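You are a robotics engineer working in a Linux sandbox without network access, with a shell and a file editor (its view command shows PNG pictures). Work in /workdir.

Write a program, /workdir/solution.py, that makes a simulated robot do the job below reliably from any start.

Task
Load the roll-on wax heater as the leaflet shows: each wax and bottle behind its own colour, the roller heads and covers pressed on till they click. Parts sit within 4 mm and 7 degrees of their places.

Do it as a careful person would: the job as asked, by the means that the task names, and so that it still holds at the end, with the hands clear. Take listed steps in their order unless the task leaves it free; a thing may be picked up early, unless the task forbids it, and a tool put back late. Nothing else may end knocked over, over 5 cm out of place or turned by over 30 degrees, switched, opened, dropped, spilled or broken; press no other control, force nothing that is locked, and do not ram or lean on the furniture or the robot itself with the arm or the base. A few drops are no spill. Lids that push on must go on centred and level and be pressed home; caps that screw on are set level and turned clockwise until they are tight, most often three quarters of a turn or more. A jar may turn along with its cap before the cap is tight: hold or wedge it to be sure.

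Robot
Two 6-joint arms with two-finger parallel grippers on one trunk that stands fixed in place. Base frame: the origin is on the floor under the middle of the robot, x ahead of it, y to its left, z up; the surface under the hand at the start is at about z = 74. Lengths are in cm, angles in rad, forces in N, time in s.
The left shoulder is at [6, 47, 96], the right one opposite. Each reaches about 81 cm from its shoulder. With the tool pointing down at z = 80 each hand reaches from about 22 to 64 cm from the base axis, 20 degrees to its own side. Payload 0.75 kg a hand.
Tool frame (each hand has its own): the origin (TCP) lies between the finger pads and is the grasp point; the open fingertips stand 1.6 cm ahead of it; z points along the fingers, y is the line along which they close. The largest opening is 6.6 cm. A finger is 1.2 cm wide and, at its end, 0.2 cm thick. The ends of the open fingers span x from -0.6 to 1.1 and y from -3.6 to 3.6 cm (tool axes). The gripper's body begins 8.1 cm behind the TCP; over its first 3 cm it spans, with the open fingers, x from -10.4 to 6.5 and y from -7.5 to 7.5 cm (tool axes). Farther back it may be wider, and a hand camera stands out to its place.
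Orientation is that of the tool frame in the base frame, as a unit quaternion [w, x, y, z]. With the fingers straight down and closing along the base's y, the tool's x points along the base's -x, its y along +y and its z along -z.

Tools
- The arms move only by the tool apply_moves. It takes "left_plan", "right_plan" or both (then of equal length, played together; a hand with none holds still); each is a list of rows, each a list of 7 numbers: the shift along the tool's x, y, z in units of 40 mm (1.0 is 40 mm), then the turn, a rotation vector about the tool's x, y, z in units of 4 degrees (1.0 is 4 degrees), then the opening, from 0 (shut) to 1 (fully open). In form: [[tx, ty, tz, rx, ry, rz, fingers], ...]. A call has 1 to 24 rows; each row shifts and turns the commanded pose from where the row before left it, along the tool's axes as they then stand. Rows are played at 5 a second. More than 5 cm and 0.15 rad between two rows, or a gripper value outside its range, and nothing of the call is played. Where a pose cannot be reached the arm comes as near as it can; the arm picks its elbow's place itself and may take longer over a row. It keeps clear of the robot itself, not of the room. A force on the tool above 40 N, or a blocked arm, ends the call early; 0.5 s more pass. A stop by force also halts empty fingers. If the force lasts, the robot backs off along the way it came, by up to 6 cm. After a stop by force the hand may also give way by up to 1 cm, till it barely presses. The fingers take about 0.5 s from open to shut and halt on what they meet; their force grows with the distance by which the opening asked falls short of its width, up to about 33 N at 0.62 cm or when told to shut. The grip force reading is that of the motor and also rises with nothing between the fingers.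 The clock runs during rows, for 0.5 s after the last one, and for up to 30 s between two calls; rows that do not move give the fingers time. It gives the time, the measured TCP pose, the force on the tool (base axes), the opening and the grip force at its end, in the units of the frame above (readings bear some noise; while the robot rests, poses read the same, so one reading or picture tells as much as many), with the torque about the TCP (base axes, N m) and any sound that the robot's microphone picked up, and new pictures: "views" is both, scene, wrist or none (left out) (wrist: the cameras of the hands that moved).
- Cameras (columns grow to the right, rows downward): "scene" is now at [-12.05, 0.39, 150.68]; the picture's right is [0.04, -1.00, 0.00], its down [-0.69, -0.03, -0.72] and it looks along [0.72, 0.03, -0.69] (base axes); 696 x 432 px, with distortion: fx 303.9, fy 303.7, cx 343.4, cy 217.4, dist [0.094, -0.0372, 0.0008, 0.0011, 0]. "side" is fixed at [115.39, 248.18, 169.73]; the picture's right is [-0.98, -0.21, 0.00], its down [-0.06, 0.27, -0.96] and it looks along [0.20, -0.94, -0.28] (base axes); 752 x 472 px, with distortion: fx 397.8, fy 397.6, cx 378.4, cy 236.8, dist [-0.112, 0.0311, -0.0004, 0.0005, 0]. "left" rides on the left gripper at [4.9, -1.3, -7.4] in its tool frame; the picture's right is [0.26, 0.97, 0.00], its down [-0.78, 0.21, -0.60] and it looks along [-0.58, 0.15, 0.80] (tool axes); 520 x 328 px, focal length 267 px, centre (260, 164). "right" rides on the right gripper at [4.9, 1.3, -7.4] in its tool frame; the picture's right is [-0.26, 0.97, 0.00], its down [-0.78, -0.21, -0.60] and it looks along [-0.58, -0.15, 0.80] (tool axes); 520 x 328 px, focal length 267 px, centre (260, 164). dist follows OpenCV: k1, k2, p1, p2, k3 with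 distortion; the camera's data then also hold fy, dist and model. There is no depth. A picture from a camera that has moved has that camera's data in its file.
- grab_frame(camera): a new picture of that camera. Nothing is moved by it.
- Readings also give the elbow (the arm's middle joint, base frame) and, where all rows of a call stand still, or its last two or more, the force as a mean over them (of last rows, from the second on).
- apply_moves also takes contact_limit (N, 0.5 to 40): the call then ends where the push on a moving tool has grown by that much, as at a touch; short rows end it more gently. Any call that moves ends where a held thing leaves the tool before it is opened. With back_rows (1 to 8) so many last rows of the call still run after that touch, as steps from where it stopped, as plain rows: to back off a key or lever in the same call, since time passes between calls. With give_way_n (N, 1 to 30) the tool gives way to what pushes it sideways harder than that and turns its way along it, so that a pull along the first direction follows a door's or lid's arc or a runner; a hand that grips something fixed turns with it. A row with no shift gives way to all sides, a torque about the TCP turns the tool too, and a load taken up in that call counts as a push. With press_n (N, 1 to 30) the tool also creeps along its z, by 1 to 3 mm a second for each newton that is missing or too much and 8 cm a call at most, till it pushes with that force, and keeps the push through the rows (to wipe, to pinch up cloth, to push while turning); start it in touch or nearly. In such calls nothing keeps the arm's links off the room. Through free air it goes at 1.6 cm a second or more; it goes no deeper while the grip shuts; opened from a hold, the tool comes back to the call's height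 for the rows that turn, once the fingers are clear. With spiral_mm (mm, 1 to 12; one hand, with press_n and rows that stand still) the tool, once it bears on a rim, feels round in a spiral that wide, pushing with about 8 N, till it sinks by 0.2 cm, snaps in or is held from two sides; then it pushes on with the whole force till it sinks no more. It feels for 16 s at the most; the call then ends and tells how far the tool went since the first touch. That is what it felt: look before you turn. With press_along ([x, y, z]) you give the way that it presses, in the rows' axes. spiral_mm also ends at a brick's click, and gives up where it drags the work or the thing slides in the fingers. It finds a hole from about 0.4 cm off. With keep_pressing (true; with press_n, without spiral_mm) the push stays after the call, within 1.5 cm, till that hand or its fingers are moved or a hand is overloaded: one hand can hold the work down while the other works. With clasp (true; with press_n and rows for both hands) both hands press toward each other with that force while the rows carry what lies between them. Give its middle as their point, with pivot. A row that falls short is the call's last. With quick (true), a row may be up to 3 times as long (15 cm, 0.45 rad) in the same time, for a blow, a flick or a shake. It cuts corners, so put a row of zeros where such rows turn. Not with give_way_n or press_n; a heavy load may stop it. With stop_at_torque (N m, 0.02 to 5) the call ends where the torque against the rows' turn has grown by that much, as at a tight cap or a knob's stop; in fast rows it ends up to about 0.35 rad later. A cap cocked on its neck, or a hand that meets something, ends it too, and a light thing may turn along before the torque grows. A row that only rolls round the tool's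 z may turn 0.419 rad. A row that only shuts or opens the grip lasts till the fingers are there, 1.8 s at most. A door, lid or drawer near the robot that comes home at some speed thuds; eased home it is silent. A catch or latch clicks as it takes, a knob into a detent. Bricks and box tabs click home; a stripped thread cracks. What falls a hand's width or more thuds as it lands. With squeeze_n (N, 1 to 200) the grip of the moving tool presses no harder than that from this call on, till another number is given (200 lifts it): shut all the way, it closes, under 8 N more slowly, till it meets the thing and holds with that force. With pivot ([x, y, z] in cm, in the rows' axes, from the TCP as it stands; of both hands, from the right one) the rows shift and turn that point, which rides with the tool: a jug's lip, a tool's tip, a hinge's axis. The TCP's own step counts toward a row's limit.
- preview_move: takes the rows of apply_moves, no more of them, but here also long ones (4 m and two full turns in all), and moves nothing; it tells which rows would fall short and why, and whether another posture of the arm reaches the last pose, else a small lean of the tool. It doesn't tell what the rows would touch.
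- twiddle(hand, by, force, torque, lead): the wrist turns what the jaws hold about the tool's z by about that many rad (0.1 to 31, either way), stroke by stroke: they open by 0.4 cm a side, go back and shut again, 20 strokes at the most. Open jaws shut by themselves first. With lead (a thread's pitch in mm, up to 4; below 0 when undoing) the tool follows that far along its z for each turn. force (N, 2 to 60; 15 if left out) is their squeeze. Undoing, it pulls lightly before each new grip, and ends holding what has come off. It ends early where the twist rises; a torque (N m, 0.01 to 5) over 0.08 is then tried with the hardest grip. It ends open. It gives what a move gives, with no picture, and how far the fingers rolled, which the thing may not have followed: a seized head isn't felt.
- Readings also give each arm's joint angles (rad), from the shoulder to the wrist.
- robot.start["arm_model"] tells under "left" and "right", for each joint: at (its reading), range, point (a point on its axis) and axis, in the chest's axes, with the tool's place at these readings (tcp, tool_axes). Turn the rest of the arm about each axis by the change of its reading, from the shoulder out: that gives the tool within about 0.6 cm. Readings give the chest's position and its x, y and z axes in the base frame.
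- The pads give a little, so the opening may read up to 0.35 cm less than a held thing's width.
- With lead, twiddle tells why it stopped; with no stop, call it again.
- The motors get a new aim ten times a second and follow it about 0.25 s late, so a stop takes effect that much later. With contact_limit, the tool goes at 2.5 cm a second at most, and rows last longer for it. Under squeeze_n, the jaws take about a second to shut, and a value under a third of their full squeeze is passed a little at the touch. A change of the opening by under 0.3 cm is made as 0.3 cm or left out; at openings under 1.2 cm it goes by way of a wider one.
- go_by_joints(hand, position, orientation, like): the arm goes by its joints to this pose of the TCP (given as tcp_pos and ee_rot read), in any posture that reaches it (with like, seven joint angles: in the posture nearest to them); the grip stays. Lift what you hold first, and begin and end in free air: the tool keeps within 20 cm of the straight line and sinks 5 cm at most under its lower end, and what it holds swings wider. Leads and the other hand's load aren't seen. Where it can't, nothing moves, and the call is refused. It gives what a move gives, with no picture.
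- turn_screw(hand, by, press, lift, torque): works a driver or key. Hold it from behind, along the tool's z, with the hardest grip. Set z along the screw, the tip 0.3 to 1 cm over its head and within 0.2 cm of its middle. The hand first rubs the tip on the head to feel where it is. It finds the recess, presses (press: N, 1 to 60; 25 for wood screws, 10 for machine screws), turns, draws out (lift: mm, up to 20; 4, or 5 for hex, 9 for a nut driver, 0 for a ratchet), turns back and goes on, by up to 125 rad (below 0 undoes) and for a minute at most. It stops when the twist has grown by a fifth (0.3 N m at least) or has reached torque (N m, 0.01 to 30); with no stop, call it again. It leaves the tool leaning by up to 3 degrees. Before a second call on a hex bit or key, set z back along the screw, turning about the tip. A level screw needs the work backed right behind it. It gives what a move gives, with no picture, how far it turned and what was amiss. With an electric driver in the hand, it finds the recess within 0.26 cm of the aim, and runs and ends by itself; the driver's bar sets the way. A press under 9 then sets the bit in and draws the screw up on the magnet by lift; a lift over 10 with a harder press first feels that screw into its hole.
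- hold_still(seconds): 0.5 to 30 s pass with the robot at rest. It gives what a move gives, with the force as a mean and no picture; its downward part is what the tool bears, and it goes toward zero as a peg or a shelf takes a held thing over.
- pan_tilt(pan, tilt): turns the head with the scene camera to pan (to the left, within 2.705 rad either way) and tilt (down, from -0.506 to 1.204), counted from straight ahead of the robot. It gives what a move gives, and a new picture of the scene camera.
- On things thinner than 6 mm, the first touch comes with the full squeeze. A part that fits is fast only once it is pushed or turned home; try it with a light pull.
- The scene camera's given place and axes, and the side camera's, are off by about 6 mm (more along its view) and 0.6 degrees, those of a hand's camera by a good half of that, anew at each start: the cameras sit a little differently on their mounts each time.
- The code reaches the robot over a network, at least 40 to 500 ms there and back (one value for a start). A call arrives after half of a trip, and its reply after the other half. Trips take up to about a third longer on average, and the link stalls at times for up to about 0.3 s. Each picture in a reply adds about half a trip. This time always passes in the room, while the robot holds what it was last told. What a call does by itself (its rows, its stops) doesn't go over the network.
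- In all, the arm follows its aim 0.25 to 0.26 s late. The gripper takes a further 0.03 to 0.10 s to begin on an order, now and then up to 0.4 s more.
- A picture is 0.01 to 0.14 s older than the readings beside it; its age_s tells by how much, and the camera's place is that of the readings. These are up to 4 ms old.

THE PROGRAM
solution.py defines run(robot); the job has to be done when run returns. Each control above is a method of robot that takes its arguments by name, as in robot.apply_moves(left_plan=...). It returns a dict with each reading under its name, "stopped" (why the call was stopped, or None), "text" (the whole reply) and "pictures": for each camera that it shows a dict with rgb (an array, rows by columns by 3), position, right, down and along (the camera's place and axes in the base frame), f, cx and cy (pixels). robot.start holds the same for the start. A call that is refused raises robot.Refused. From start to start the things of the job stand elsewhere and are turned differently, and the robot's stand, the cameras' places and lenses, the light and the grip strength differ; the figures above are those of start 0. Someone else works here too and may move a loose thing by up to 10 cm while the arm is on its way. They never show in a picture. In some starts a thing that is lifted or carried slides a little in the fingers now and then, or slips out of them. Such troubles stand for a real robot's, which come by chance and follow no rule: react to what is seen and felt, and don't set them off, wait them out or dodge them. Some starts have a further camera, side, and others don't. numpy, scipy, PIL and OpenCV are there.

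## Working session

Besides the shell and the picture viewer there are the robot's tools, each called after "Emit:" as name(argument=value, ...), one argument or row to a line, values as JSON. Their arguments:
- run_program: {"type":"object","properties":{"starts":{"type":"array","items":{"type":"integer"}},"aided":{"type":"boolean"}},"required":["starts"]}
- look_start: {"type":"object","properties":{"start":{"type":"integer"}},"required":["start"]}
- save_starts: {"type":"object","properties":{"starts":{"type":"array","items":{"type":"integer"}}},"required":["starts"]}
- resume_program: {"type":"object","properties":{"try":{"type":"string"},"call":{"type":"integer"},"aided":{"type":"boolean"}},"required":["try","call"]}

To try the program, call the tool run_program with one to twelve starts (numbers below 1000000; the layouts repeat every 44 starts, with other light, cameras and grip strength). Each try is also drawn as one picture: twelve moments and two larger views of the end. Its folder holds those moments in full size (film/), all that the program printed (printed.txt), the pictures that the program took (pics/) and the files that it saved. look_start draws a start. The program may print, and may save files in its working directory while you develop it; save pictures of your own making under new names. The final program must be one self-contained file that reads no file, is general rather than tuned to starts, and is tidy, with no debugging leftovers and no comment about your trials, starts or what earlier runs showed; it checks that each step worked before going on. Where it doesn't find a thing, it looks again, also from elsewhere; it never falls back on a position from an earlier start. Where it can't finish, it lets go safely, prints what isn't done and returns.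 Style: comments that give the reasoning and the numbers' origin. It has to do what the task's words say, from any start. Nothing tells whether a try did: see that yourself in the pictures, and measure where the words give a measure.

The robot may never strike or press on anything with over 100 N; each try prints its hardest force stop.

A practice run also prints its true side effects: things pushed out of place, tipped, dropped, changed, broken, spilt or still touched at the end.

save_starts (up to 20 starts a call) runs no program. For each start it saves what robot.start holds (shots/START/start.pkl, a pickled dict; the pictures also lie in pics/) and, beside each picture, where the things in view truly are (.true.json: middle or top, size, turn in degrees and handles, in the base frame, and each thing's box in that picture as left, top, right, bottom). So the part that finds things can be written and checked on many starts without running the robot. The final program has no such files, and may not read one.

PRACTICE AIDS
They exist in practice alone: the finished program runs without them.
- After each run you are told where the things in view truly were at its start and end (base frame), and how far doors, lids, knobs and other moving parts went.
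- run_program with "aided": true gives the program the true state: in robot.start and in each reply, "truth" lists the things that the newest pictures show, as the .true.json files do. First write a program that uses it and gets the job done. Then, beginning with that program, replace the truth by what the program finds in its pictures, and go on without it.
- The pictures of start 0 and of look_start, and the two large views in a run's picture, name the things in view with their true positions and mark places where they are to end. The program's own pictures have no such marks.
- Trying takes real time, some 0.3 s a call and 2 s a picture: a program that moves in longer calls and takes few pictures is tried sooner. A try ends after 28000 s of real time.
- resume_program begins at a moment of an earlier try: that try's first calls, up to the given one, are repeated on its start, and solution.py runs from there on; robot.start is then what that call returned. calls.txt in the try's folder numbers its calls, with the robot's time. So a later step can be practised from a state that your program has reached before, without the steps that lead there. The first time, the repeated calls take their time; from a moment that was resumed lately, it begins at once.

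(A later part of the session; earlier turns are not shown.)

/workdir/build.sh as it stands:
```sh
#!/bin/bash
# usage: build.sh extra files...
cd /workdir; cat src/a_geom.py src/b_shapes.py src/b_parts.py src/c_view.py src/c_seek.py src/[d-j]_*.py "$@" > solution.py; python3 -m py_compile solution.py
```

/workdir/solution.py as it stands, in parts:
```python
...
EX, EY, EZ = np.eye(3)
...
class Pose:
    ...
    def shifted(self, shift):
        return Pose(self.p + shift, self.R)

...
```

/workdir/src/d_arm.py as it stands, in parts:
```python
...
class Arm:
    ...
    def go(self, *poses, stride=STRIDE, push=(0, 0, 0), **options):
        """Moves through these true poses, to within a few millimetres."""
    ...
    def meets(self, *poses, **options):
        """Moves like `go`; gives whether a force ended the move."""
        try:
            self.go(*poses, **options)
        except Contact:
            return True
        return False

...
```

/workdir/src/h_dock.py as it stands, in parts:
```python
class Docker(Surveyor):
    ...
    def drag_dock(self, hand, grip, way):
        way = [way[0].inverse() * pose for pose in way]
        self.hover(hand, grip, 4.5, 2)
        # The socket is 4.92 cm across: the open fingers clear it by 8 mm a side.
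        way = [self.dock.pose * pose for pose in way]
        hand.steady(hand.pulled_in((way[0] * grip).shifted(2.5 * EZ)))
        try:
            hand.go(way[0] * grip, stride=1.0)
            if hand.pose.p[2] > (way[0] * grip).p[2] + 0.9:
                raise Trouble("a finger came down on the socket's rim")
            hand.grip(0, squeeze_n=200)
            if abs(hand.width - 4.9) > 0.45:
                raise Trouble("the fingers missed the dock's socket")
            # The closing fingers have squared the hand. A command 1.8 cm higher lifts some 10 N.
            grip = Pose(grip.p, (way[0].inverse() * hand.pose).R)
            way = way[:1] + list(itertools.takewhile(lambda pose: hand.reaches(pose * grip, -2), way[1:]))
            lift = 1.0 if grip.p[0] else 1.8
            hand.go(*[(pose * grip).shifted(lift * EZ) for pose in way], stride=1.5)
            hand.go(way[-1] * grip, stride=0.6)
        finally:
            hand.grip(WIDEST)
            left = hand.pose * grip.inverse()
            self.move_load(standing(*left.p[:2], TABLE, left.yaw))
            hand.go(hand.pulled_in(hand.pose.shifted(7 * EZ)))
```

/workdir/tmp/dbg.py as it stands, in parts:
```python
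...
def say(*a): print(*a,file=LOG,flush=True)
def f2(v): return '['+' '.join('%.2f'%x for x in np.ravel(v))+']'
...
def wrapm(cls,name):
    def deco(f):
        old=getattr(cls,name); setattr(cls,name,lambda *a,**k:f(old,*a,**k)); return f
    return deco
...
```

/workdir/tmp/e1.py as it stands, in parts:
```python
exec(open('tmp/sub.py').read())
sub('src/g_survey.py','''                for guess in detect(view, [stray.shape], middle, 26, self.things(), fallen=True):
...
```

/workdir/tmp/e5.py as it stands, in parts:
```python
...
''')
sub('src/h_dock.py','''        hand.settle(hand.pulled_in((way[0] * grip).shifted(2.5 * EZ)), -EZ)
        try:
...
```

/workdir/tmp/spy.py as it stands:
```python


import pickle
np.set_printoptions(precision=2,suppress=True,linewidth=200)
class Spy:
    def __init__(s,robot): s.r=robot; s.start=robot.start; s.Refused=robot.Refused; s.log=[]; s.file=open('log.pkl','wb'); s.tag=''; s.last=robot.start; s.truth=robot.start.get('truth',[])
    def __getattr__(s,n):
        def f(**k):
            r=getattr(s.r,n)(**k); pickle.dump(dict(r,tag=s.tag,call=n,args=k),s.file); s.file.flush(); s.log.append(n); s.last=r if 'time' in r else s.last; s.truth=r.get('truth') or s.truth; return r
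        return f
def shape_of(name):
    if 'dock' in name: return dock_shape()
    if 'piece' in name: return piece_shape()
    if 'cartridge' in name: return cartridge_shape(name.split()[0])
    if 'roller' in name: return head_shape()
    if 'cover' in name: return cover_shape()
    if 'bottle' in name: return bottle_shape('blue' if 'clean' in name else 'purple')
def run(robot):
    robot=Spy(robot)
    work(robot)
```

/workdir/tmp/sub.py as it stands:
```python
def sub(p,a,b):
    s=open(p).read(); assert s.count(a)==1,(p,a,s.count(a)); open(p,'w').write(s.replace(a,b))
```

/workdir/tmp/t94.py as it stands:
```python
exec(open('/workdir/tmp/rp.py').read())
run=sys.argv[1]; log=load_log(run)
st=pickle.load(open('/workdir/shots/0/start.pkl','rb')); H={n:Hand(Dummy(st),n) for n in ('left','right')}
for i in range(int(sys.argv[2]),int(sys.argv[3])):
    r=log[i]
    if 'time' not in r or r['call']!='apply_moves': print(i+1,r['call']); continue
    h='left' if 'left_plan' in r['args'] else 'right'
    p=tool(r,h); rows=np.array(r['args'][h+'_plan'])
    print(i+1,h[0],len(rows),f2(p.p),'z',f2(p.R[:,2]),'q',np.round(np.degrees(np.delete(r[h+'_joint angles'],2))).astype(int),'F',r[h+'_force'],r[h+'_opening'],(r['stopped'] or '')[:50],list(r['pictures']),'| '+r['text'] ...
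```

```bash
cd /workdir && cat src/d_arm.py; sed -n 80,200p tmp/dbg.py
```

```text
# -------------------------------------------------------------------- arms
DOWN = np.diag([-1.0, 1.0, -1.0])
WIDEST = 6.6


class Trouble(Exception):
    """A step did not go as it should."""


class Contact(Trouble):
    """A move was ended by the force on the tool."""


class Arm:
    """One arm. Poses given to it are true ones; it allows for the errors of its readings.

    Joints, in rad: waist, upper arm from the vertical, bend of the elbow, forearm roll, wrist
    pitch, tool roll. The last three meet in one point, so the joints follow in closed form."""
    # The ranges of robot.start["arm_model"] with a margin. Below 25 degrees of bend the elbow is
    # too near its full stretch, and below 20 degrees of pitch the two rolls fall in line.
    LOWEST = np.radians([-120, -60, 25, -165, 20, -168])
    HIGHEST = np.radians([120, 78, 150, 165, 122, 168])
    # Friction holds each joint this far short of its command (rad, going down and going up),
    # and the motors give way by this stiffness (N cm per rad). Both are read off the readings.
    LAG = np.array([[-2, -14, -7, -3, -3, -4], [2, 7, 6, 3, 4, 4]]) / 1000
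    STIFFNESS = np.array([60, 240, 220, 25, 110, 10]) * 100.0
    # The longest step of a row (cm, rad): within the limits of apply_moves, and gentle to a load.
    STRIDE, SWING = 3.0, 0.12

    def __init__(self, robot, name):
        self.robot, self.name = robot, name
        self.side = 1 if name == "left" else -1
        model = robot.start["arm_model"][name]
        points = np.array(model["point"] + [model["tcp"]]) + robot.start["chest position"]
        self.shoulder = points[1]
        self.upper, self.fore, self.hand = np.linalg.norm(np.diff(points[[1, 3, 5, 7]], axis=0), axis=1)
        self.note(robot.start)
        self.command = self.aim = self.read
        self.fingers, self.clicked, self.adrift = 1.0, False, 0
        self.lag, self.trim, self.trimmed = np.zeros(6), np.zeros(6), 0
        self.error = (np.zeros(3), np.eye(3))
        self.errors = [(self.joints(self.read), self.error)]

    def note(self, reply):
        w, x, y, z = reply[self.name + "_ee_rot"]
        self.read = Pose(reply[self.name + "_tcp_pos"], Rotation.from_quat([x, y, z, w]).as_matrix())
        self.width = reply[self.name + "_opening"]
        self.force = np.array(reply[self.name + "_force"], float)

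    def wrist(self, pose):
        return pose.p - self.hand * pose.R[:, 2]

    def joints(self, pose):
        way = self.wrist(pose) - self.shoulder
        span = np.linalg.norm(way)
        waist, slope = np.arctan2(way[1], way[0]), np.arccos(way[2] / span)
        upper, fore = (slope + s * np.arccos(min((a * a + span * span - b * b) / (2 * a * span), 1))
                       for s, a, b in ((-1, self.upper, self.fore), (1, self.fore, self.upper)))
        wrist = Rotation.from_euler("ZY", [waist, fore]).inv() * Rotation.from_matrix(pose.R)
        return np.r_[waist, upper, fore - upper, wrist.as_euler("ZYZ")]

    def forward(self, q):
        """The tool's pose at these joints, and how its twist follows from their changes."""
        upper, fore = Rotation.from_euler("ZY", [[q[0], q[1]], [q[0], q[1] + q[2]]]).as_matrix()
        R = fore @ Rotation.from_euler("ZYZ", q[3:]).as_matrix()
        elbow = self.shoulder + self.upper * upper[:, 2]
        wrist = elbow + self.fore * fore[:, 2]
        tool = Pose(wrist + self.hand * R[:, 2], R)
        axes = np.array([EZ, upper[:, 1], upper[:, 1], fore[:, 2], fore @ (-np.sin(q[3]), np.cos(q[3]), 0), R[:, 2]])
        levers = tool.p - np.array([self.shoulder, self.shoulder, elbow, wrist, wrist, wrist])
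        return tool, np.c_[axes, np.cross(axes, levers)].T

    def leeway(self, pose, error=None):
        """How many degrees are left at this true pose to the joint that is nearest to its limit."""
        q = self.joints(self.as_read(pose, error))
        return np.degrees(np.minimum(q - self.LOWEST, self.HIGHEST - q).min())

    def reaches(self, pose, spare=0.0):
        return self.leeway(pose) > spare

    def nearest(self, pose):
        """This true pose, with each joint brought into its range."""
        return self.as_true(self.forward(np.clip(self.joints(self.as_read(pose)), self.LOWEST, self.HIGHEST))[0])

    def recalled(self, pose):
        """The readings' error (shift, turn in tool axes) as seen in the likest posture; newer wins."""
        q = self.joints(pose)
        ages = np.arange(len(self.errors))[::-1]
        gaps = [np.linalg.norm(q - known) for known, _ in self.errors] + 0.15 * ages / (ages + 5.0)
        return self.errors[np.argmin(gaps)][1]

    def learn(self, view):
        """Keeps the error of the readings that a fitted picture of this hand shows."""
        self.error = (view.frame.p - view.read.p, view.read.R.T @ view.frame.R)
        self.errors.append((self.joints(view.read), self.error))

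    def as_true(self, pose):
        return Pose(pose.p + self.error[0], pose.R @ self.error[1])

    def as_read(self, pose, error=None):
        shift, twist = error or self.error
        return Pose(pose.p - shift, pose.R @ twist.T)

    @property
    def pose(self):
        return self.as_true(self.read)

    def between(self, a, b, stride):
        """Poses from a to b. The wrist goes straight, which keeps it within reach; the tool turns
        as it would by even steps of the joints, which keeps those within their ranges."""
        qa, qb, wa, wb = self.joints(a), self.joints(b), self.wrist(a), self.wrist(b)
        turning = np.linalg.norm(b.twist_from(a)[:3]) > 0.5 or np.abs(qb - qa).max() > 2.5
        for count in range(1, 200):
            poses = [a]
            for s in np.arange(1, count + 1) / count:
                R = self.forward(qa + s * (qb - qa))[0].R if turning else a.moved(s * b.twist_from(a)).R
                poses.append(Pose(wa + s * (wb - wa) + self.hand * R[:, 2], R))
            steps = np.array([n.twist_from(m) for m, n in zip(poses, poses[1:])])
            if np.all(np.linalg.norm(steps.reshape(-1, 2, 3), axis=2) <= (self.SWING, stride)):
                return poses[1:]

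    def play(self, commands, still=0, **options):
        """Commands these poses row by row and rests for `still` rows. Gives the last reply."""
        path = [self.command, *commands]
        path += path[-1:] * still
        rows = [[*map(float, np.r_[step.p, np.degrees(rotvec(step.R))] / 4), float(self.fingers)]
                for step in (a.inverse() * b for a, b in itertools.pairwise(path))]
        self.command, views = path[-1], options.pop("views", "none")
        for first in range(0, len(rows), 24):
            reply = self.robot.apply_moves(**{self.name + "_plan": rows[first:first + 24]}, **options,
                                           views=views if first + 24 >= len(rows) else "none")
            self.note(reply)
            self.clicked |= any(word in str(reply.get("heard")) for word in ("snap", "click"))
            if reply["stopped"] or "out of reach" in reply["text"]:
                why = reply["stopped"] or "out of reach"
                # A call that ends early leaves the command where the tool is, or level with it on its way.
                self.command, self.aim, self.adrift = self.read, self.read, 2
                row = re.search(r"row (\d+).*on the row's line", why)
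                if row and commands:
                    last = min(first + int(row[1]), len(commands))
                    way = unit(path[last].p - path[last - 1].p)
                    self.command = path[last].shifted(way * (way @ (self.read.p - path[last].p)))
                raise (Contact if "force" in why else Trouble)(f"the {self.name} arm: {why.split(';')[0]}")
        return reply

    def catch_up(self):
        """In free air the tool rests within 1.5 cm and 2.5 degrees of its aim. If it is farther off,
        a stop has left the command elsewhere than was thought.

        An empty hand keeps within half of that, which is checked on its next two ways after a stop."""
        miss, share = self.read.twist_from(self.aim), 1.0
        if self.adrift and self.fingers:
            self.adrift, share = self.adrift - 1, 0.5
        if np.linalg.norm(miss[:3]) > np.radians(2.5) * share or np.linalg.norm(miss[3:]) > 1.5 * share:
            self.command, self.aim = self.command.moved(miss), self.read

    def lead(self, start, aim, push=(0, 0, 0)):
        """The command that brings the tool from `start` to `aim` against the joints' friction,
        and there pushes with the force `push` (N, base axes).

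        A joint with less than one step of its encoder to go (1.5 mrad) keeps its present lead."""
        q = self.joints(aim)
        way = q - self.joints(start)
        self.lag = np.select([way < -0.0015, way > 0.0015], self.LAG, self.lag)
        give = self.forward(q)[1][3:].T @ push / self.STIFFNESS
        return self.forward(q + self.lag + give)[0].moved(self.trim)

    def go(self, *poses, stride=STRIDE, push=(0, 0, 0), **options):
        """Moves through these true poses, to within a few millimetres."""
        aims = [self.as_read(pose) for pose in poses]
        if not all(self.reaches(pose, -4) for pose in poses):
            raise Trouble(f"a pose is beyond the {self.name} arm's reach")
        if np.linalg.norm(aims[-1].p - self.read.p) > 15:
            self.trim, self.trimmed = np.zeros(6), 0
        commands = [self.command]
        for aim in aims:
            start = ([self.aim] + self.between(self.aim, aim, stride))[-2]
            commands += self.between(commands[-1], self.lead(start, aim, push), stride)
            self.aim = aim
        return self.play(commands[1:], still=1, **options)

    def meets(self, *poses, **options):
        """Moves like `go`; gives whether a force ended the move."""
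        try:
            self.go(*poses, **options)
        except Contact:
            return True
        return False

    def run_up(self, pose, heading):
        """Poses by which every joint comes to `pose` from the side that it leaves behind when the
        tool goes on along `heading`. So its friction and its play act alike each time."""
        q = self.joints(pose)
        onward = np.r_[np.sign(self.joints(pose.shifted(heading)) - q)[:5], 1]
        back = self.forward(q - onward * (0.004, 0.016, 0.012, 0.005, 0.006, 0.025))[0]
        return back, back, pose

    def settle(self, pose, heading, **options):
        """Comes to a pose in free air, and trims away the mean of the misses so far.

        Each call ends about 1 mm and 0.3 degrees off by chance, so a later miss counts for less."""
        reply = self.go(*self.run_up(pose, heading), stride=1.0, **options)
        self.trim = self.trim + self.aim.twist_from(self.read) / (self.trimmed + 1.3)
        self.trimmed = min(self.trimmed + 1, 2)
        return reply

    def steady(self, pose):
        """Settles twice from above at a new place, where earlier misses count for little."""
        self.trimmed = 0
        for _ in range(2):
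            self.settle(pose, -EZ)

    def feel_round(self):
        """Presses down and lets the robot's spiral search take the held part from a rim into its hole."""
        # A search that has found the hole ends as a stop.
        with suppress(Trouble):
            self.play([], still=2, press_n=9, spiral_mm=4, press_along=list(map(float, -self.pose.R[2])))
            # One that runs out of time leaves the command aside, where it has last led the tool.
            aside = self.read.twist_from(self.aim) * (1, 1, 1, 1, 1, 0)
            self.command, self.aim = self.command.moved(aside), self.aim.moved(aside)

    def pulled_in(self, pose):
        """The pose, shifted level toward the shoulder as far as the arm's length asks."""
        for _ in range(40):
            if self.joints(self.as_read(pose))[2] > self.LOWEST[2] + 0.05:
                break
            pose = pose.shifted(0.5 * unit((self.shoulder - self.wrist(pose)) * (1, 1, 0)))
        return pose

    def grip(self, width, **options):
        """Sets the opening (cm) and waits for the fingers."""
        self.fingers = np.clip(width / WIDEST, 0, 1)
        return self.play([], still=3, **options)
    except Trouble as e: say(f'  #{len(h.robot.log)} TROUBLE',e,h.robot.last['text'][:300].split('time:')[0]); raise
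    extra={k:v for k,v in r.items() if 'sound' in k or 'hear' in k}
    if (VERBOSE and h.held) or extra or 'click' in r['text']: say(f'      #{len(h.robot.log)} {h.name[0]} miss',tw(h.read.twist_from(h.aim)),'F',f2(h.force),'w',h.width,extra or '')
    return r
@wrapm(Surveyor,'find_dock')
def _(old,W,*a,**k):
    old(W,*a,**k); say(f'#{len(W.robot.log)} dock',f2(W.dock.pose.p),'%.1f'%W.dock.pose.yaw,[(t['centre'],t['yaw']) for t in W.robot.truth if 'dock' in t['name']])
SINGLE=False; VERBOSE=True; SHOTS=[]
def snapshot(W):
    P=lambda p:(p.p.tolist(),p.R.tolist())
    idx=lambda b:[i for i,x in enumerate(W.seats) if x.kind.shape is b.shape][0]
    return dict(aisle=float(W.aisle),model=W.robot.start['arm_model'],dock=P(W.dock.pose),loose=[(idx(b),P(b.pose),0,float(getattr(b,'score',1))) for b in W.loose],
        seats=[(x.part and P(x.part.pose),x.done) for x in W.seats],
        hands=[(P(h.mount),1.0,[e.tolist() for e in h.error],[(q.tolist(),[x.tolist() for x in e]) for q,e in h.errors],h.lag.tolist(),P(h.command),P(h.aim)) for h in W.hands])
def restore(robot,S):
    robot.start=dict(robot.start,arm_model=S['model'],pictures=dict(left=None,right=None)); robot.last=robot.start
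    cal=Hand.calibrate; Hand.calibrate=lambda h,p:None; W=JOB(robot); Hand.calibrate=cal
    W.dock=Body(dock_shape(),Pose(*S['dock'])); W.aisle=S.get('aisle',0)
    for i,p,f,sc in S['loose']:
        b=Body(W.seats[i].kind.shape,Pose(*p),W.STANDING); b.finder=W.hands[f]; b.score=sc; W.loose.append(b)
    for x,(p,d) in zip(W.seats,S['seats']):
        if p: x.part=Body(x.kind.shape,Pose(*p),sigmas(0.2,0.7,0.04,0.03))
        x.done=d
    A=np.array
    for h,(m,ms,e,es,lag,c,a) in zip(W.hands,S['hands']):
        h.mount=Pose(*m); h.mount_support=ms; h.error=tuple(map(A,e)); h.errors=[(A(q),tuple(map(A,x))) for q,x in es]; h.lag=A(lag); h.command=Pose(*c); h.aim=Pose(*a)
    return W
STATE=None; JOB=Job
def work(robot):
    global TRUTH; TRUTH=lambda:robot.truth
    try:
        if STATE: W=restore(robot,STATE)
        else:
            W=Job(robot)
            if not W.prepare(): return
        PRE(W)
        for seat in 2*W.seats[FIRST:NSEATS]:
            if seat.done or (seat.after and not seat.after.done): continue
            say(f'#{len(robot.log)} SEAT',seat.name,'t',robot.last['time'],'cpu %.0f'%time.process_time())
            SEEN.append(seat.name); open('state_%s.txt'%(seat.name.replace(' ','_')+'2'*(SEEN.count(seat.name)>1)),'w').write(repr((robot.last['time'],snapshot(W))))
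            if seat.after is None or seat.after.done: W.fill(seat)
            if not seat.done and STOP: break
        W.let_go()
        for h in W.hands: W.park(h)
        _print('not done:',[x.name for x in W.seats[FIRST:NSEATS] if not x.done],'rss MB',__import__('resource').getrusage(0).ru_maxrss//1024)
    except Exception as e:
        import traceback; say(traceback.format_exc()); print(repr(e))
SEEN=[]; FIRST=0; PRE=lambda W:None
NSEATS=14; STOP=True
_print=print
def print(*a,**k):
    if 'file' not in k: say('!!!',*a)
    _print(*a,**k)
@wrapm(Surveyor,'survey')
def _(old,W):
    old(W); say(f'#{len(W.robot.log)} survey',[(f2(b.pose.p[:2]),round(float(b.score),2)) for b in W.loose],'missing',sum(W.missing().values()))

@wrapm(Loader,'poke')
def _(old,W,seat,height):
    n=len(W.robot.log); old(W,seat,height); say(f'  #{n}-{len(W.robot.log)} poke {height:.2f}')

@wrapm(Taker,'tow')
def _(old,W,part):
    n=len(W.robot.log); a=part.middle; r=old(W,part); say(f'  #{n}-{len(W.robot.log)} tow',r,f2(a),f2(part.middle)); return r

@wrapm(Loader,'sticks')
def _(old,W,seat):
    r=old(W,seat); say(f'  #{len(W.robot.log)} sticks',r); return r

@wrapm(Loader,'feel_in')
def _(old,W,seat):
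    old(W,seat); say(f'  #{len(W.robot.log)} feel',W.robot.last['text'].split('time:')[0][:200].replace('\n',' '))
```

```bash
cd /workdir && python3 - <<'E'
exec(open('tmp/sub.py').read())
sub('src/h_dock.py','''            hand.go(way[-1] * grip, stride=0.6)
''','''            hand.meets(way[-1] * grip, stride=0.6, contact_limit=22)
''')
E
cat > tmp/x5.py <<'E'
NSEATS=0; STOP=False
NP=[0]
@wrapm(Docker,'dock_plan')
def _(old,W,hands):
    NP[0]+=1
    return None if NP[0]==1 else old(W,hands)
@wrapm(Docker,'hook_plan')
def _(old,W):
    r=old(W); say('hook',r[0].name,f2(r[1].p),'tilt %.0f'%(180-r[1].lean),f2(r[2])); return r
E
./build.sh tmp/spy.py tmp/dbg.py tmp/x5.py
```

```text
(no output)
```

Emit:
run_program(
  starts=[41,33],
  aided=true,
)

```text
start 41: the program ran to its end; ended at 244 s after 60 calls; force stops 0; side effects: none; picture: runs/052_start41/film.png
truly, at the start (base frame, cm): wax heater dock middle [59.8, -8.0, 75.7], turned -92.0 degrees; wax hand piece middle [56.1, 31.7, 78.7], turned -94.0 degrees; honey wax cartridge middle [63.0, -44.0, 79.7], turned -85.0 degrees; wax hand piece middle [63.0, 31.7, 78.7], turned -91.0 degrees; rose wax cartridge middle [69.9, -44.0, 79.7], turned -89.0 degrees; wax hand piece middle [69.9, 31.7, 78.7], turned -88.0 degrees; aloe wax cartridge middle [56.1, -44.0, 79.7], turned -93.0 degrees; wax cleanser bottle middle [49.2, 32.0, 79.2], turned -100.0 degrees; wax oil bottle middle [49.2, -44.3, 79.2], turned -80.0 degrees; roller head middle [49.2, -33.3, 75.8], turned -95.0 degrees; heater cover middle [49.2, 21.0, 77.4], turned -86.0 degrees; roller head middle [56.1, -33.3, 75.8], turned -89.0 degrees; heater cover middle [56.1, 21.0, 77.4], turned -91.0 degrees; roller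 head middle [63.0, -33.3, 75.8], turned -83.0 degrees; heater cover middle [63.0, 21.0, 77.4], turned -96.0 degrees; heater tray middle [59.5, 26.5, 74.6], turned -90.0 degrees
truly, at the end (base frame, cm): wax heater dock middle [27.5, 0.7, 75.7], turned -91.0 degrees; wax hand piece middle [56.1, 31.7, 78.7], turned -94.0 degrees; honey wax cartridge middle [62.8, -44.4, 79.7], turned -83.0 degrees; wax hand piece middle [63.0, 31.7, 78.7], turned -91.0 degrees; rose wax cartridge middle [69.7, -44.2, 79.7], turned -87.0 degrees; wax hand piece middle [69.9, 31.7, 78.7], turned -88.0 degrees; aloe wax cartridge middle [55.9, -44.6, 79.7], turned -91.0 degrees; wax cleanser bottle middle [49.2, 32.0, 79.2], turned -100.0 degrees; wax oil bottle middle [49.0, -45.1, 79.2], turned -78.0 degrees; roller head middle [48.7, -34.2, 75.8], turned -93.0 degrees; heater cover middle [49.2, 21.0, 77.4], turned -86.0 degrees; roller head middle [55.6, -33.9, 75.8], turned -87.0 degrees; heater cover middle [56.1, 21.0, 77.4], turned -91.0 degrees; roller head middle [62.5, -33.7, 75.8], turned -81.0 degrees; heater cover middle [63.0, 21.0, 77.4], turned -96.0 degrees
not done: [] rss MB 534

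start 33: the program ran to its end; ended at 190 s after 54 calls; force stops 0; side effects: none; picture: runs/052_start33/film.png
truly, at the start (base frame, cm): wax heater dock middle [54.6, 4.5, 75.7], turned -90.0 degrees; wax hand piece middle [56.7, 42.0, 78.7], turned -94.0 degrees; honey wax cartridge middle [62.1, -33.8, 79.7], turned -71.0 degrees; wax hand piece middle [63.6, 42.0, 78.7], turned -91.0 degrees; rose wax cartridge middle [68.7, -32.1, 79.7], turned -75.0 degrees; wax hand piece middle [70.5, 42.0, 78.7], turned -88.0 degrees; aloe wax cartridge middle [55.4, -35.5, 79.7], turned -79.0 degrees; wax cleanser bottle middle [49.8, 42.3, 79.2], turned -100.0 degrees; wax oil bottle middle [48.8, -37.5, 79.2], turned -66.0 degrees; roller head middle [46.0, -26.8, 75.8], turned -81.0 degrees; heater cover middle [49.8, 31.3, 77.4], turned -86.0 degrees; roller head middle [52.7, -25.1, 75.8], turned -75.0 degrees; heater cover middle [56.7, 31.3, 77.4], turned -91.0 degrees; roller head middle [59.4, -23.4, 75.8], turned -69.0 degrees; heater cover middle [63.6, 31.3, 77.4], turned -96.0 degrees; heater tray middle [60.1, 36.8, 74.6], turned -90.0 degrees
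truly, at the end (base frame, cm): wax heater dock middle [27.4, 0.5, 75.7], turned -89.0 degrees; wax hand piece middle [56.7, 42.0, 78.7], turned -94.0 degrees; honey wax cartridge middle [62.1, -33.8, 79.7], turned -71.0 degrees; wax hand piece middle [63.6, 42.0, 78.7], turned -91.0 degrees; rose wax cartridge middle [68.7, -32.1, 79.7], turned -75.0 degrees; wax hand piece middle [70.5, 42.0, 78.7], turned -88.0 degrees; aloe wax cartridge middle [55.4, -35.5, 79.7], turned -79.0 degrees; wax cleanser bottle middle [49.8, 42.3, 79.2], turned -100.0 degrees; wax oil bottle middle [48.8, -37.5, 79.2], turned -66.0 degrees; roller head middle [46.0, -26.8, 75.8], turned -81.0 degrees; heater cover middle [49.8, 31.3, 77.4], turned -86.0 degrees; roller head middle [52.7, -25.1, 75.8], turned -75.0 degrees; heater cover middle [56.7, 31.3, 77.4], turned -91.0 degrees; roller head middle [59.4, -23.4, 75.8], turned -69.0 degrees; heater cover middle [63.6, 31.3, 77.4], turned -96.0 degrees
dock: the hands do not see the dock
not done: [] rss MB 457
```

```bash
cd /workdir && for s in 41 33; do cat runs/052_start$s/debug.txt | cut -c1-200; python3 tmp/t94.py 052_start$s 15 54 | cut -c1-200; done
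```

```text
#3 dock [59.23 -8.78 74.00] -93.1 [([59.8, -8.0, 75.7], -92.0)]
#23 survey [('[62.50 -44.21]', 0.84), ('[63.07 31.00]', 0.83), ('[69.47 -44.11]', 0.83), ('[48.84 20.64]', 0.83), ('[55.67 -44.00]', 0.82), ('[70.14 29.95]', 0.82), ('[56.51 19.88]', 0.82), ('[49.24 3
hook right [0.23 0.47 3.65] tilt 24 [-8.93 1.08 0.00]
#32 dock [53.62 -9.54 74.00] -101.7 [([54.1, -8.8, 75.7], -101.0)]
  #42 TROUBLE the right arm: stopped in row 3 (right hand): the force on the tool changed by as much as was asked 
#46 dock [28.92 -3.05 74.00] -91.8 [([29.2, -2.5, 75.7], -91.0)]
  #54 TROUBLE the left arm: stopped in row 6 (left hand): the force on the tool changed by as much as was asked 
#58 dock [27.24 0.21 74.00] -91.4 [([27.5, 0.7, 75.7], -91.0)]
16 l 6 [47.93 38.43 98.21] z [-0.21 -0.16 -0.97] q [ 7 22 76 11 93 18] F [5.7, -1.4, 0.0] 6.6  ['left'] 
17 l 6 [47.77 51.12 98.19] z [-0.20 -0.17 -0.97] q [-9 22 76  8 95  2] F [-4.2, -0.8, 0.1] 6.6  ['left'] 
18 l 10 [23.79 52.03 100.06] z [-0.02 -0.12 -0.99] q [-22 -30 130   6  84 -24] F [2.8, 0.3, 0.6] 6.6  [] 
19 r 16 [43.72 -12.35 98.66] z [-0.16 0.02 -0.99] q [ 40  39  45   7 102  52] F [-5.2, -4.7, -1.4] 6.6  ['right'] 
20 r 5 [48.45 -21.71 98.31] z [-0.17 0.00 -0.99] q [ 29  36  52   5 100  40] F [7.1, 3.6, 0.7] 6.6  ['right'] 
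21 r 6 [48.04 -34.58 98.96] z [-0.17 -0.02 -0.98] q [16 23 72  1 95 25] F [4.2, 0.8, 0.1] 6.6  ['right'] 
22 r 6 [48.16 -47.65 99.25] z [-0.18 -0.03 -0.98] q [ 0 20 76 -1 94  9] F [6.0, -0.3, 1.0] 6.6  ['right'] 
23 r 10 [23.71 -51.90 100.10] z [0.01 -0.01 -1.00] q [-15 -33 131   0  81 -15] F [3.6, -1.4, 1.2] 6.6  [] 
24 r 21 [59.79 -9.53 86.08] z [0.36 0.24 -0.90] q [35 52 48 -1 53 -2] F [-5.8, -4.2, -1.3] 6.6  ['right'] 
25 r 3 [59.93 -8.78 80.93] z [0.36 0.22 -0.91] q [36 58 47 -2 50 -1] F [-5.2, -4.4, 0.3] 6.6  ['right'] 
26 r 6 [59.98 -8.51 79.44] z [0.36 0.22 -0.91] q [36 60 46 -3 49 -1] F [1.4, 0.5, 1.2] 0.0  [] 
27 r 11 [59.82 -8.03 80.16] z [0.36 0.23 -0.90] q [36 60 45 -2 50 -1] F [0.7, -0.4, 0.7] 0.0  [] 
28 r 19 [53.41 -8.54 78.11] z [0.39 0.22 -0.89] q [41 49 72 -9 34 10] F [-2.1, -7.5, 4.5] 0.0  [] 
29 r 7 [53.24 -8.50 84.46] z [0.38 0.21 -0.90] q [41 43 70 -7 42  9] F [1.9, 0.6, -2.6] 0.0  [] 
30 r 3 [53.29 -8.49 84.58] z [0.38 0.21 -0.90] q [41 43 70 -7 42  9] F [-0.1, 1.6, -1.2] 6.6  [] 
31 r 21 [24.01 -52.02 100.16] z [0.01 -0.02 -1.00] q [-15 -33 131  -1  81 -15] F [1.9, 0.0, -0.4] 6.6  [] 
32 pan_tilt
33 r 19 [53.42 -10.81 86.57] z [0.05 0.13 -0.99] q [ 36  53  43   5  78 135] F [-6.4, -4.5, -0.1] 6.6  ['right'] 
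34 r 24 [54.20 -9.12 80.83] z [0.06 0.37 -0.93] q [ 33  53  56  19  57 -31] F [3.8, 3.2, 0.2] 6.6  [] 
35 r 5 [54.50 -9.17 79.94] z [0.08 0.40 -0.91] q [ 33  53  58  21  53 -58] F [2.2, 2.4, -0.2] 6.6  ['right'] 
36 r 5 [54.59 -8.94 78.93] z [0.10 0.36 -0.93] q [ 34  55  57  18  53 -56] F [0.7, -0.4, 1.3] 6.6  [] 
37 r 11 [54.72 -8.61 79.42] z [0.10 0.37 -0.92] q [ 34  55  56  18  53 -55] F [-1.7, 0.4, 0.8] 6.6  [] 
38 r 4 [54.69 -8.55 77.30] z [0.11 0.38 -0.92] q [ 34  56  57  19  50 -57] F [1.1, 0.7, 1.7] 6.6  [] 
39 r 3 [54.59 -8.52 77.24] z [0.11 0.38 -0.92] q [ 34  56  57  19  50 -57] F [-6.1, -3.5, 5.2] 4.93  [] 
40 r 24 [37.43 -8.53 77.04] z [0.03 0.35 -0.94] q [ 46  36  98  25  32 -65] F [7.7, 0.6, -8.3] 4.93  [] 
41 r 17 [29.45 -2.05 77.08] z [0.03 0.34 -0.94] q [ 59  37  97  18  30 -46] F [-0.9, -6.9, -4.3] 4.93  [] 
42 r 4 [29.50 -1.71 77.10] z [0.03 0.35 -0.94] q [ 59  37  96  18  30 -47] F [-2.4, -0.7, 1.5] 4.93 stopped in row 3 (right hand): the force on the to [] 
43 r 3 [29.33 -1.68 77.12] z [0.02 0.35 -0.94] q [ 59  37  96  19  30 -47] F [-1.0, -0.8, 0.3] 6.6  [] 
44 r 4 [29.89 -3.34 83.77] z [0.02 0.30 -0.95] q [ 58  29  95  12  42 -40] F [0.4, 0.4, -3.2] 6.6  [] 
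45 r 19 [23.86 -52.07 99.91] z [0.01 0.02 -1.00] q [-17 -33 131   1  81 -17] F [0.3, 0.7, -0.4] 6.6  [] 
46 pan_tilt
47 l 21 [30.24 -2.96 87.81] z [-0.09 0.02 -1.00] q [ 63  50  45   4  88 -30] F [-2.9, 6.6, -1.3] 6.6  ['left'] 
48 l 3 [30.35 -2.90 82.68] z [-0.09 -0.02 -1.00] q [ 62  51  54   5  77 -34] F [1.1, -0.3, 2.0] 6.6  ['left'] 
49 l 6 [30.29 -2.42 80.73] z [-0.09 -0.05 -0.99] q [ 62  50  60   6  70 -34] F [-0.1, 1.1, 0.6] 6.6  [] 
50 l 9 [30.39 -2.37 80.48] z [-0.08 -0.05 -1.00] q [ 62  50  60   6  70 -34] F [-0.3, 1.3, 1.5] 6.6  [] 
51 l 4 [30.23 -2.34 78.22] z [-0.08 -0.05 -1.00] q [ 62  52  61   6  67 -34] F [-0.4, -0.8, 1.3] 6.6  [] 
52 l 3 [30.04 -2.34 78.11] z [-0.09 -0.05 -1.00] q [ 62  52  61   6  67 -34] F [-2.6, 4.4, 3.2] 4.93  [] 
53 l 8 [28.26 1.00 77.97] z [-0.10 -0.01 -0.99] q [ 62  46  74   6  63 -33] F [3.9, -9.9, -11.5] 4.96  [] 
54 l 6 [28.25 1.03 77.96] z [-0.10 -0.02 -0.99] q [ 62  45  74   6  62 -33] F [-2.3, 2.3, -1.0] 4.93 stopped in row 6 (left hand): the force on the too [] 
#3 dock [55.08 3.72 74.00] -89.9 [([54.6, 4.5, 75.7], -90.0)]
#13 survey [('[56.66 31.09]', 0.88), ('[68.85 -32.45]', 0.84), ('[55.27 -35.57]', 0.82), ('[63.40 31.24]', 0.81), ('[48.65 -37.53]', 0.81), ('[49.73 31.12]', 0.81), ('[63.80 41.97]', 0.8), ('[46.02 -2
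hook left [-0.24 0.48 3.65] tilt 24 [-9.00 0.00 0.00]
#22 dock [49.08 5.05 74.00] -87.4 [([48.7, 5.8, 75.7], -87.0)]
#35 dock [28.06 -0.00 74.00] -89.4 [([27.8, 0.7, 75.7], -89.0)]
!!! dock: the hands do not see the dock
#40 dock [30.96 5.64 74.00] -89.4 [([30.6, 6.4, 75.7], -89.0)]
  #48 TROUBLE the left arm: stopped in row 5 (left hand): the force on the tool changed by as much as was asked 
#52 dock [27.68 -0.26 74.00] -89.4 [([27.4, 0.5, 75.7], -89.0)]
16 l 7 [55.34 4.62 80.41] z [0.30 -0.26 -0.92] q [41 57 50  0 50  0] F [-0.7, 0.5, 2.8] 0.0  [] 
17 l 10 [55.24 4.63 80.41] z [0.30 -0.26 -0.92] q [41 57 50  0 50  0] F [1.8, -0.9, 0.6] 0.0  [] 
18 l 19 [48.51 5.51 78.08] z [0.32 -0.26 -0.91] q [45 46 76 -4 33  9] F [-1.8, 5.8, 3.1] 0.0  [] 
19 l 7 [48.33 5.56 84.71] z [0.31 -0.26 -0.92] q [45 40 74 -3 43  7] F [0.6, -0.4, -2.7] 0.0  [] 
20 l 3 [48.49 5.41 85.08] z [0.32 -0.26 -0.91] q [45 40 74 -3 42  8] F [2.6, -3.6, -2.4] 6.58  [] 
21 l 21 [23.92 51.90 99.76] z [0.01 -0.02 -1.00] q [-17 -32 132   1  81 -16] F [1.3, -0.4, -2.2] 6.58  [] 
22 pan_tilt
23 l 20 [49.57 5.33 87.61] z [0.02 -0.17 -0.98] q [ 42  53  40   7  79 -46] F [-5.2, 5.1, 0.7] 6.58  ['left'] 
24 l 3 [49.88 5.93 82.03] z [-0.01 -0.19 -0.98] q [ 40  56  45   9  72 -48] F [-0.1, -0.5, 1.5] 6.58  ['left'] 
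25 l 5 [49.63 5.92 79.91] z [-0.01 -0.20 -0.98] q [ 40  57  48  10  68 -49] F [0.7, 0.2, 1.4] 6.58  [] 
26 l 10 [49.66 6.10 79.98] z [-0.00 -0.20 -0.98] q [ 40  57  49   9  68 -49] F [-1.1, 1.5, 0.6] 6.58  [] 
27 l 4 [49.80 6.04 77.86] z [0.00 -0.19 -0.98] q [ 40  59  49   9  65 -49] F [0.2, 0.2, 1.0] 6.58  [] 
28 l 3 [49.58 5.95 77.75] z [-0.01 -0.20 -0.98] q [ 40  59  49  10  65 -50] F [-6.3, 6.1, 4.5] 4.93  [] 
29 l 24 [33.13 5.29 77.35] z [-0.03 -0.15 -0.99] q [ 54  40  88   9  47 -39] F [6.6, -4.3, -11.2] 4.93  [] 
30 l 9 [28.53 0.90 78.20] z [-0.03 -0.16 -0.99] q [ 62  40  84   8  48 -32] F [-2.5, 5.6, -10.3] 4.93  [] 
31 l 4 [28.68 0.74 77.31] z [-0.02 -0.16 -0.99] q [ 62  42  84   8  47 -32] F [-7.1, 14.1, 8.3] 4.93  [] 
32 l 3 [29.12 0.02 77.61] z [-0.00 -0.19 -0.98] q [ 62  42  83   8  46 -33] F [0.7, 0.6, 1.4] 6.61  [] 
33 l 4 [29.31 0.12 84.16] z [-0.00 -0.17 -0.98] q [ 62  36  80   6  56 -31] F [1.2, -0.4, -2.1] 6.61  [] 
34 l 20 [24.14 51.91 99.59] z [-0.01 -0.02 -1.00] q [-16 -31 131   1  81 -16] F [-1.6, -0.7, -1.1] 6.61  [] 
35 pan_tilt
36 l 17 [28.19 10.94 82.52] z [-0.01 0.01 -1.00] q [ 58  26 101   0  54 -30] F [-1.6, 2.9, 1.4] 6.61  ['left'] 
37 l 17 [23.92 51.98 99.76] z [-0.02 -0.02 -1.00] q [-17 -31 131   1  82 -16] F [0.1, 0.4, -2.3] 6.61  [] 
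38 r 17 [28.01 -10.77 82.48] z [-0.03 0.01 -1.00] q [ 58  26 101   2  53 -31] F [-1.1, -3.3, -1.0] 6.61  ['right'] 
39 r 17 [23.90 -51.68 99.32] z [0.00 0.05 -1.00] q [-17 -32 132   3  81 -16] F [-0.8, -0.1, -1.7] 6.61  [] 
40 pan_tilt
41 l 18 [31.85 5.78 87.58] z [-0.01 0.01 -1.00] q [ 58  32  79   0  70 -31] F [-2.3, 3.0, 0.1] 6.61  ['left'] 
42 l 3 [31.94 6.56 82.30] z [-0.01 0.02 -1.00] q [ 57  36  83   0  62 -31] F [0.7, -0.8, 1.9] 6.61  ['left'] 
43 l 6 [31.91 6.60 80.26] z [-0.01 0.01 -1.00] q [ 57  37  85   0  58 -31] F [0.8, -0.9, 1.0] 6.61  [] 
44 l 8 [31.62 6.54 80.06] z [-0.01 0.01 -1.00] q [ 58  37  85   0  58 -31] F [-0.6, -0.4, 1.3] 6.61  [] 
45 l 4 [31.58 6.46 77.58] z [-0.01 0.01 -1.00] q [ 58  40  85   0  56 -31] F [-0.4, 0.2, 1.1] 6.61  [] 
46 l 3 [31.53 6.47 77.55] z [-0.01 0.01 -1.00] q [ 58  40  86   0  55 -31] F [0.6, 0.8, 7.7] 4.93  [] 
47 l 12 [28.20 0.65 78.05] z [-0.02 0.04 -1.00] q [ 64  47  72   0  64 -25] F [-3.5, 6.0, -11.6] 4.93  [] 
48 l 5 [28.26 0.55 77.55] z [-0.02 0.04 -1.00] q [ 64  47  71   0  64 -25] F [-1.6, 2.3, -0.5] 4.93 stopped in row 5 (left hand): the force on the too [] 
49 l 3 [28.24 0.58 77.55] z [-0.02 0.04 -1.00] q [ 64  47  71   0  64 -25] F [-0.9, 1.8, 0.4] 6.61  [] 
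50 l 4 [27.99 1.08 84.01] z [-0.04 0.08 -1.00] q [ 64  42  68   0  75 -25] F [0.8, -1.4, -1.8] 6.61  [] 
51 l 20 [23.91 52.04 99.65] z [-0.00 -0.03 -1.00] q [-18 -32 131   2  81 -18] F [-0.4, 0.2, -1.8] 6.61  [] 
52 pan_tilt
53 l 17 [28.03 11.23 82.15] z [-0.00 0.03 -1.00] q [ 59  26 101  -1  54 -29] F [-2.4, 3.3, -0.3] 6.61  ['left'] 
54 l 17 [24.12 51.95 100.16] z [-0.01 -0.00 -1.00] q [-15 -32 130   0  82 -14] F [-1.0, -0.7, -1.6] 6.61  [] 
```

View /workdir/runs/052_start33/film.png

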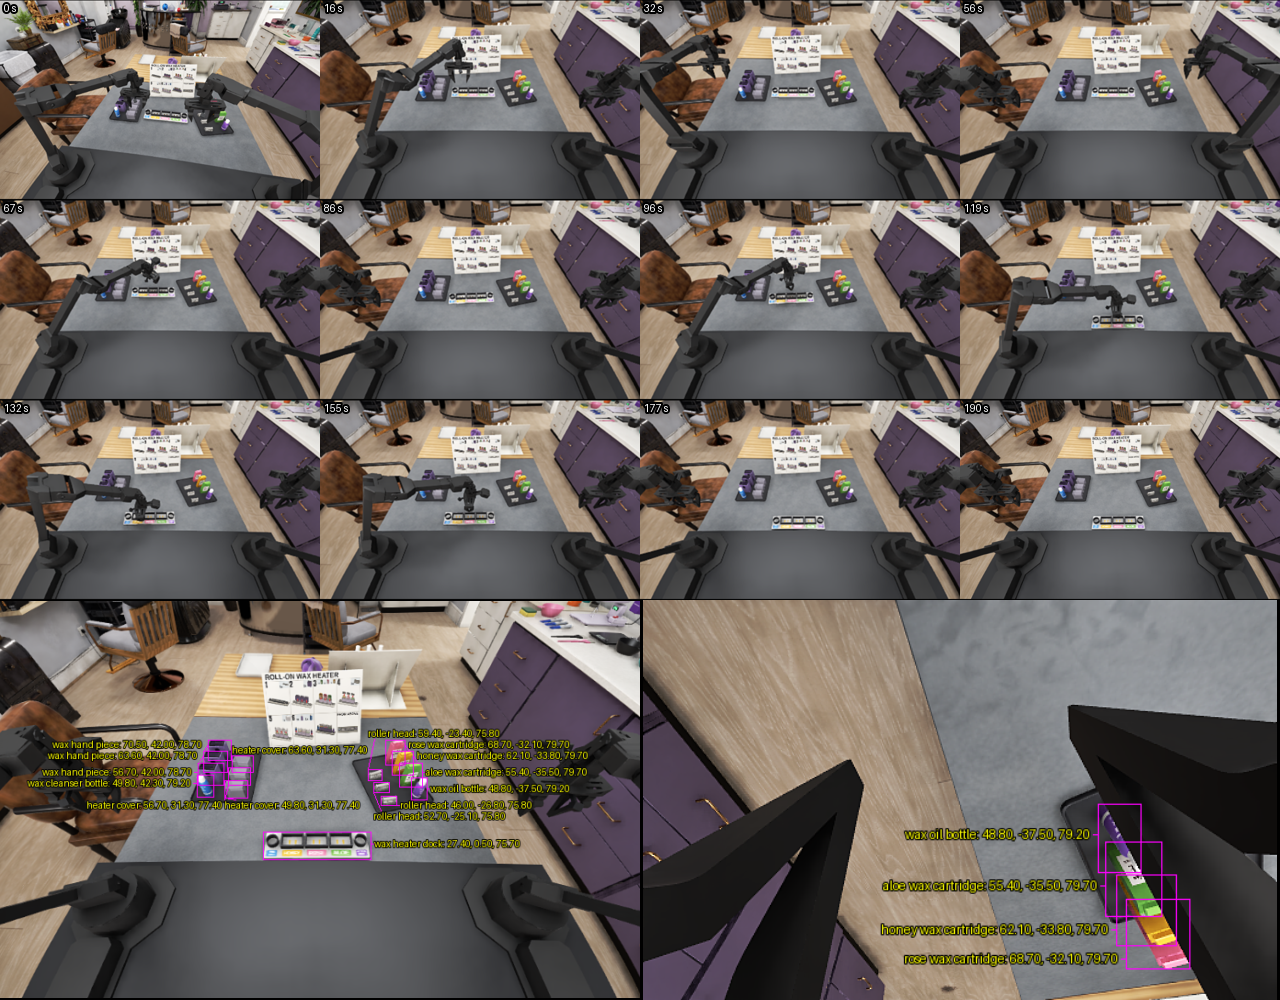

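```bash
cd /workdir && python3 - <<'E'
exec(open('tmp/sub.py').read())
sub('src/h_dock.py','''            hand.meets(way[-1] * grip, stride=0.6, contact_limit=22)
''','''            hand.go((way[-1] * grip).shifted(0.4 * EZ), stride=0.6)
''')
E
./build.sh; cp solution.py tmp/solution_053.py; wc solution.py; grep -n "open(\|pickle\|imwrite\|truth" solution.py
```

```text
  2451  16093 127922 solution.py
```

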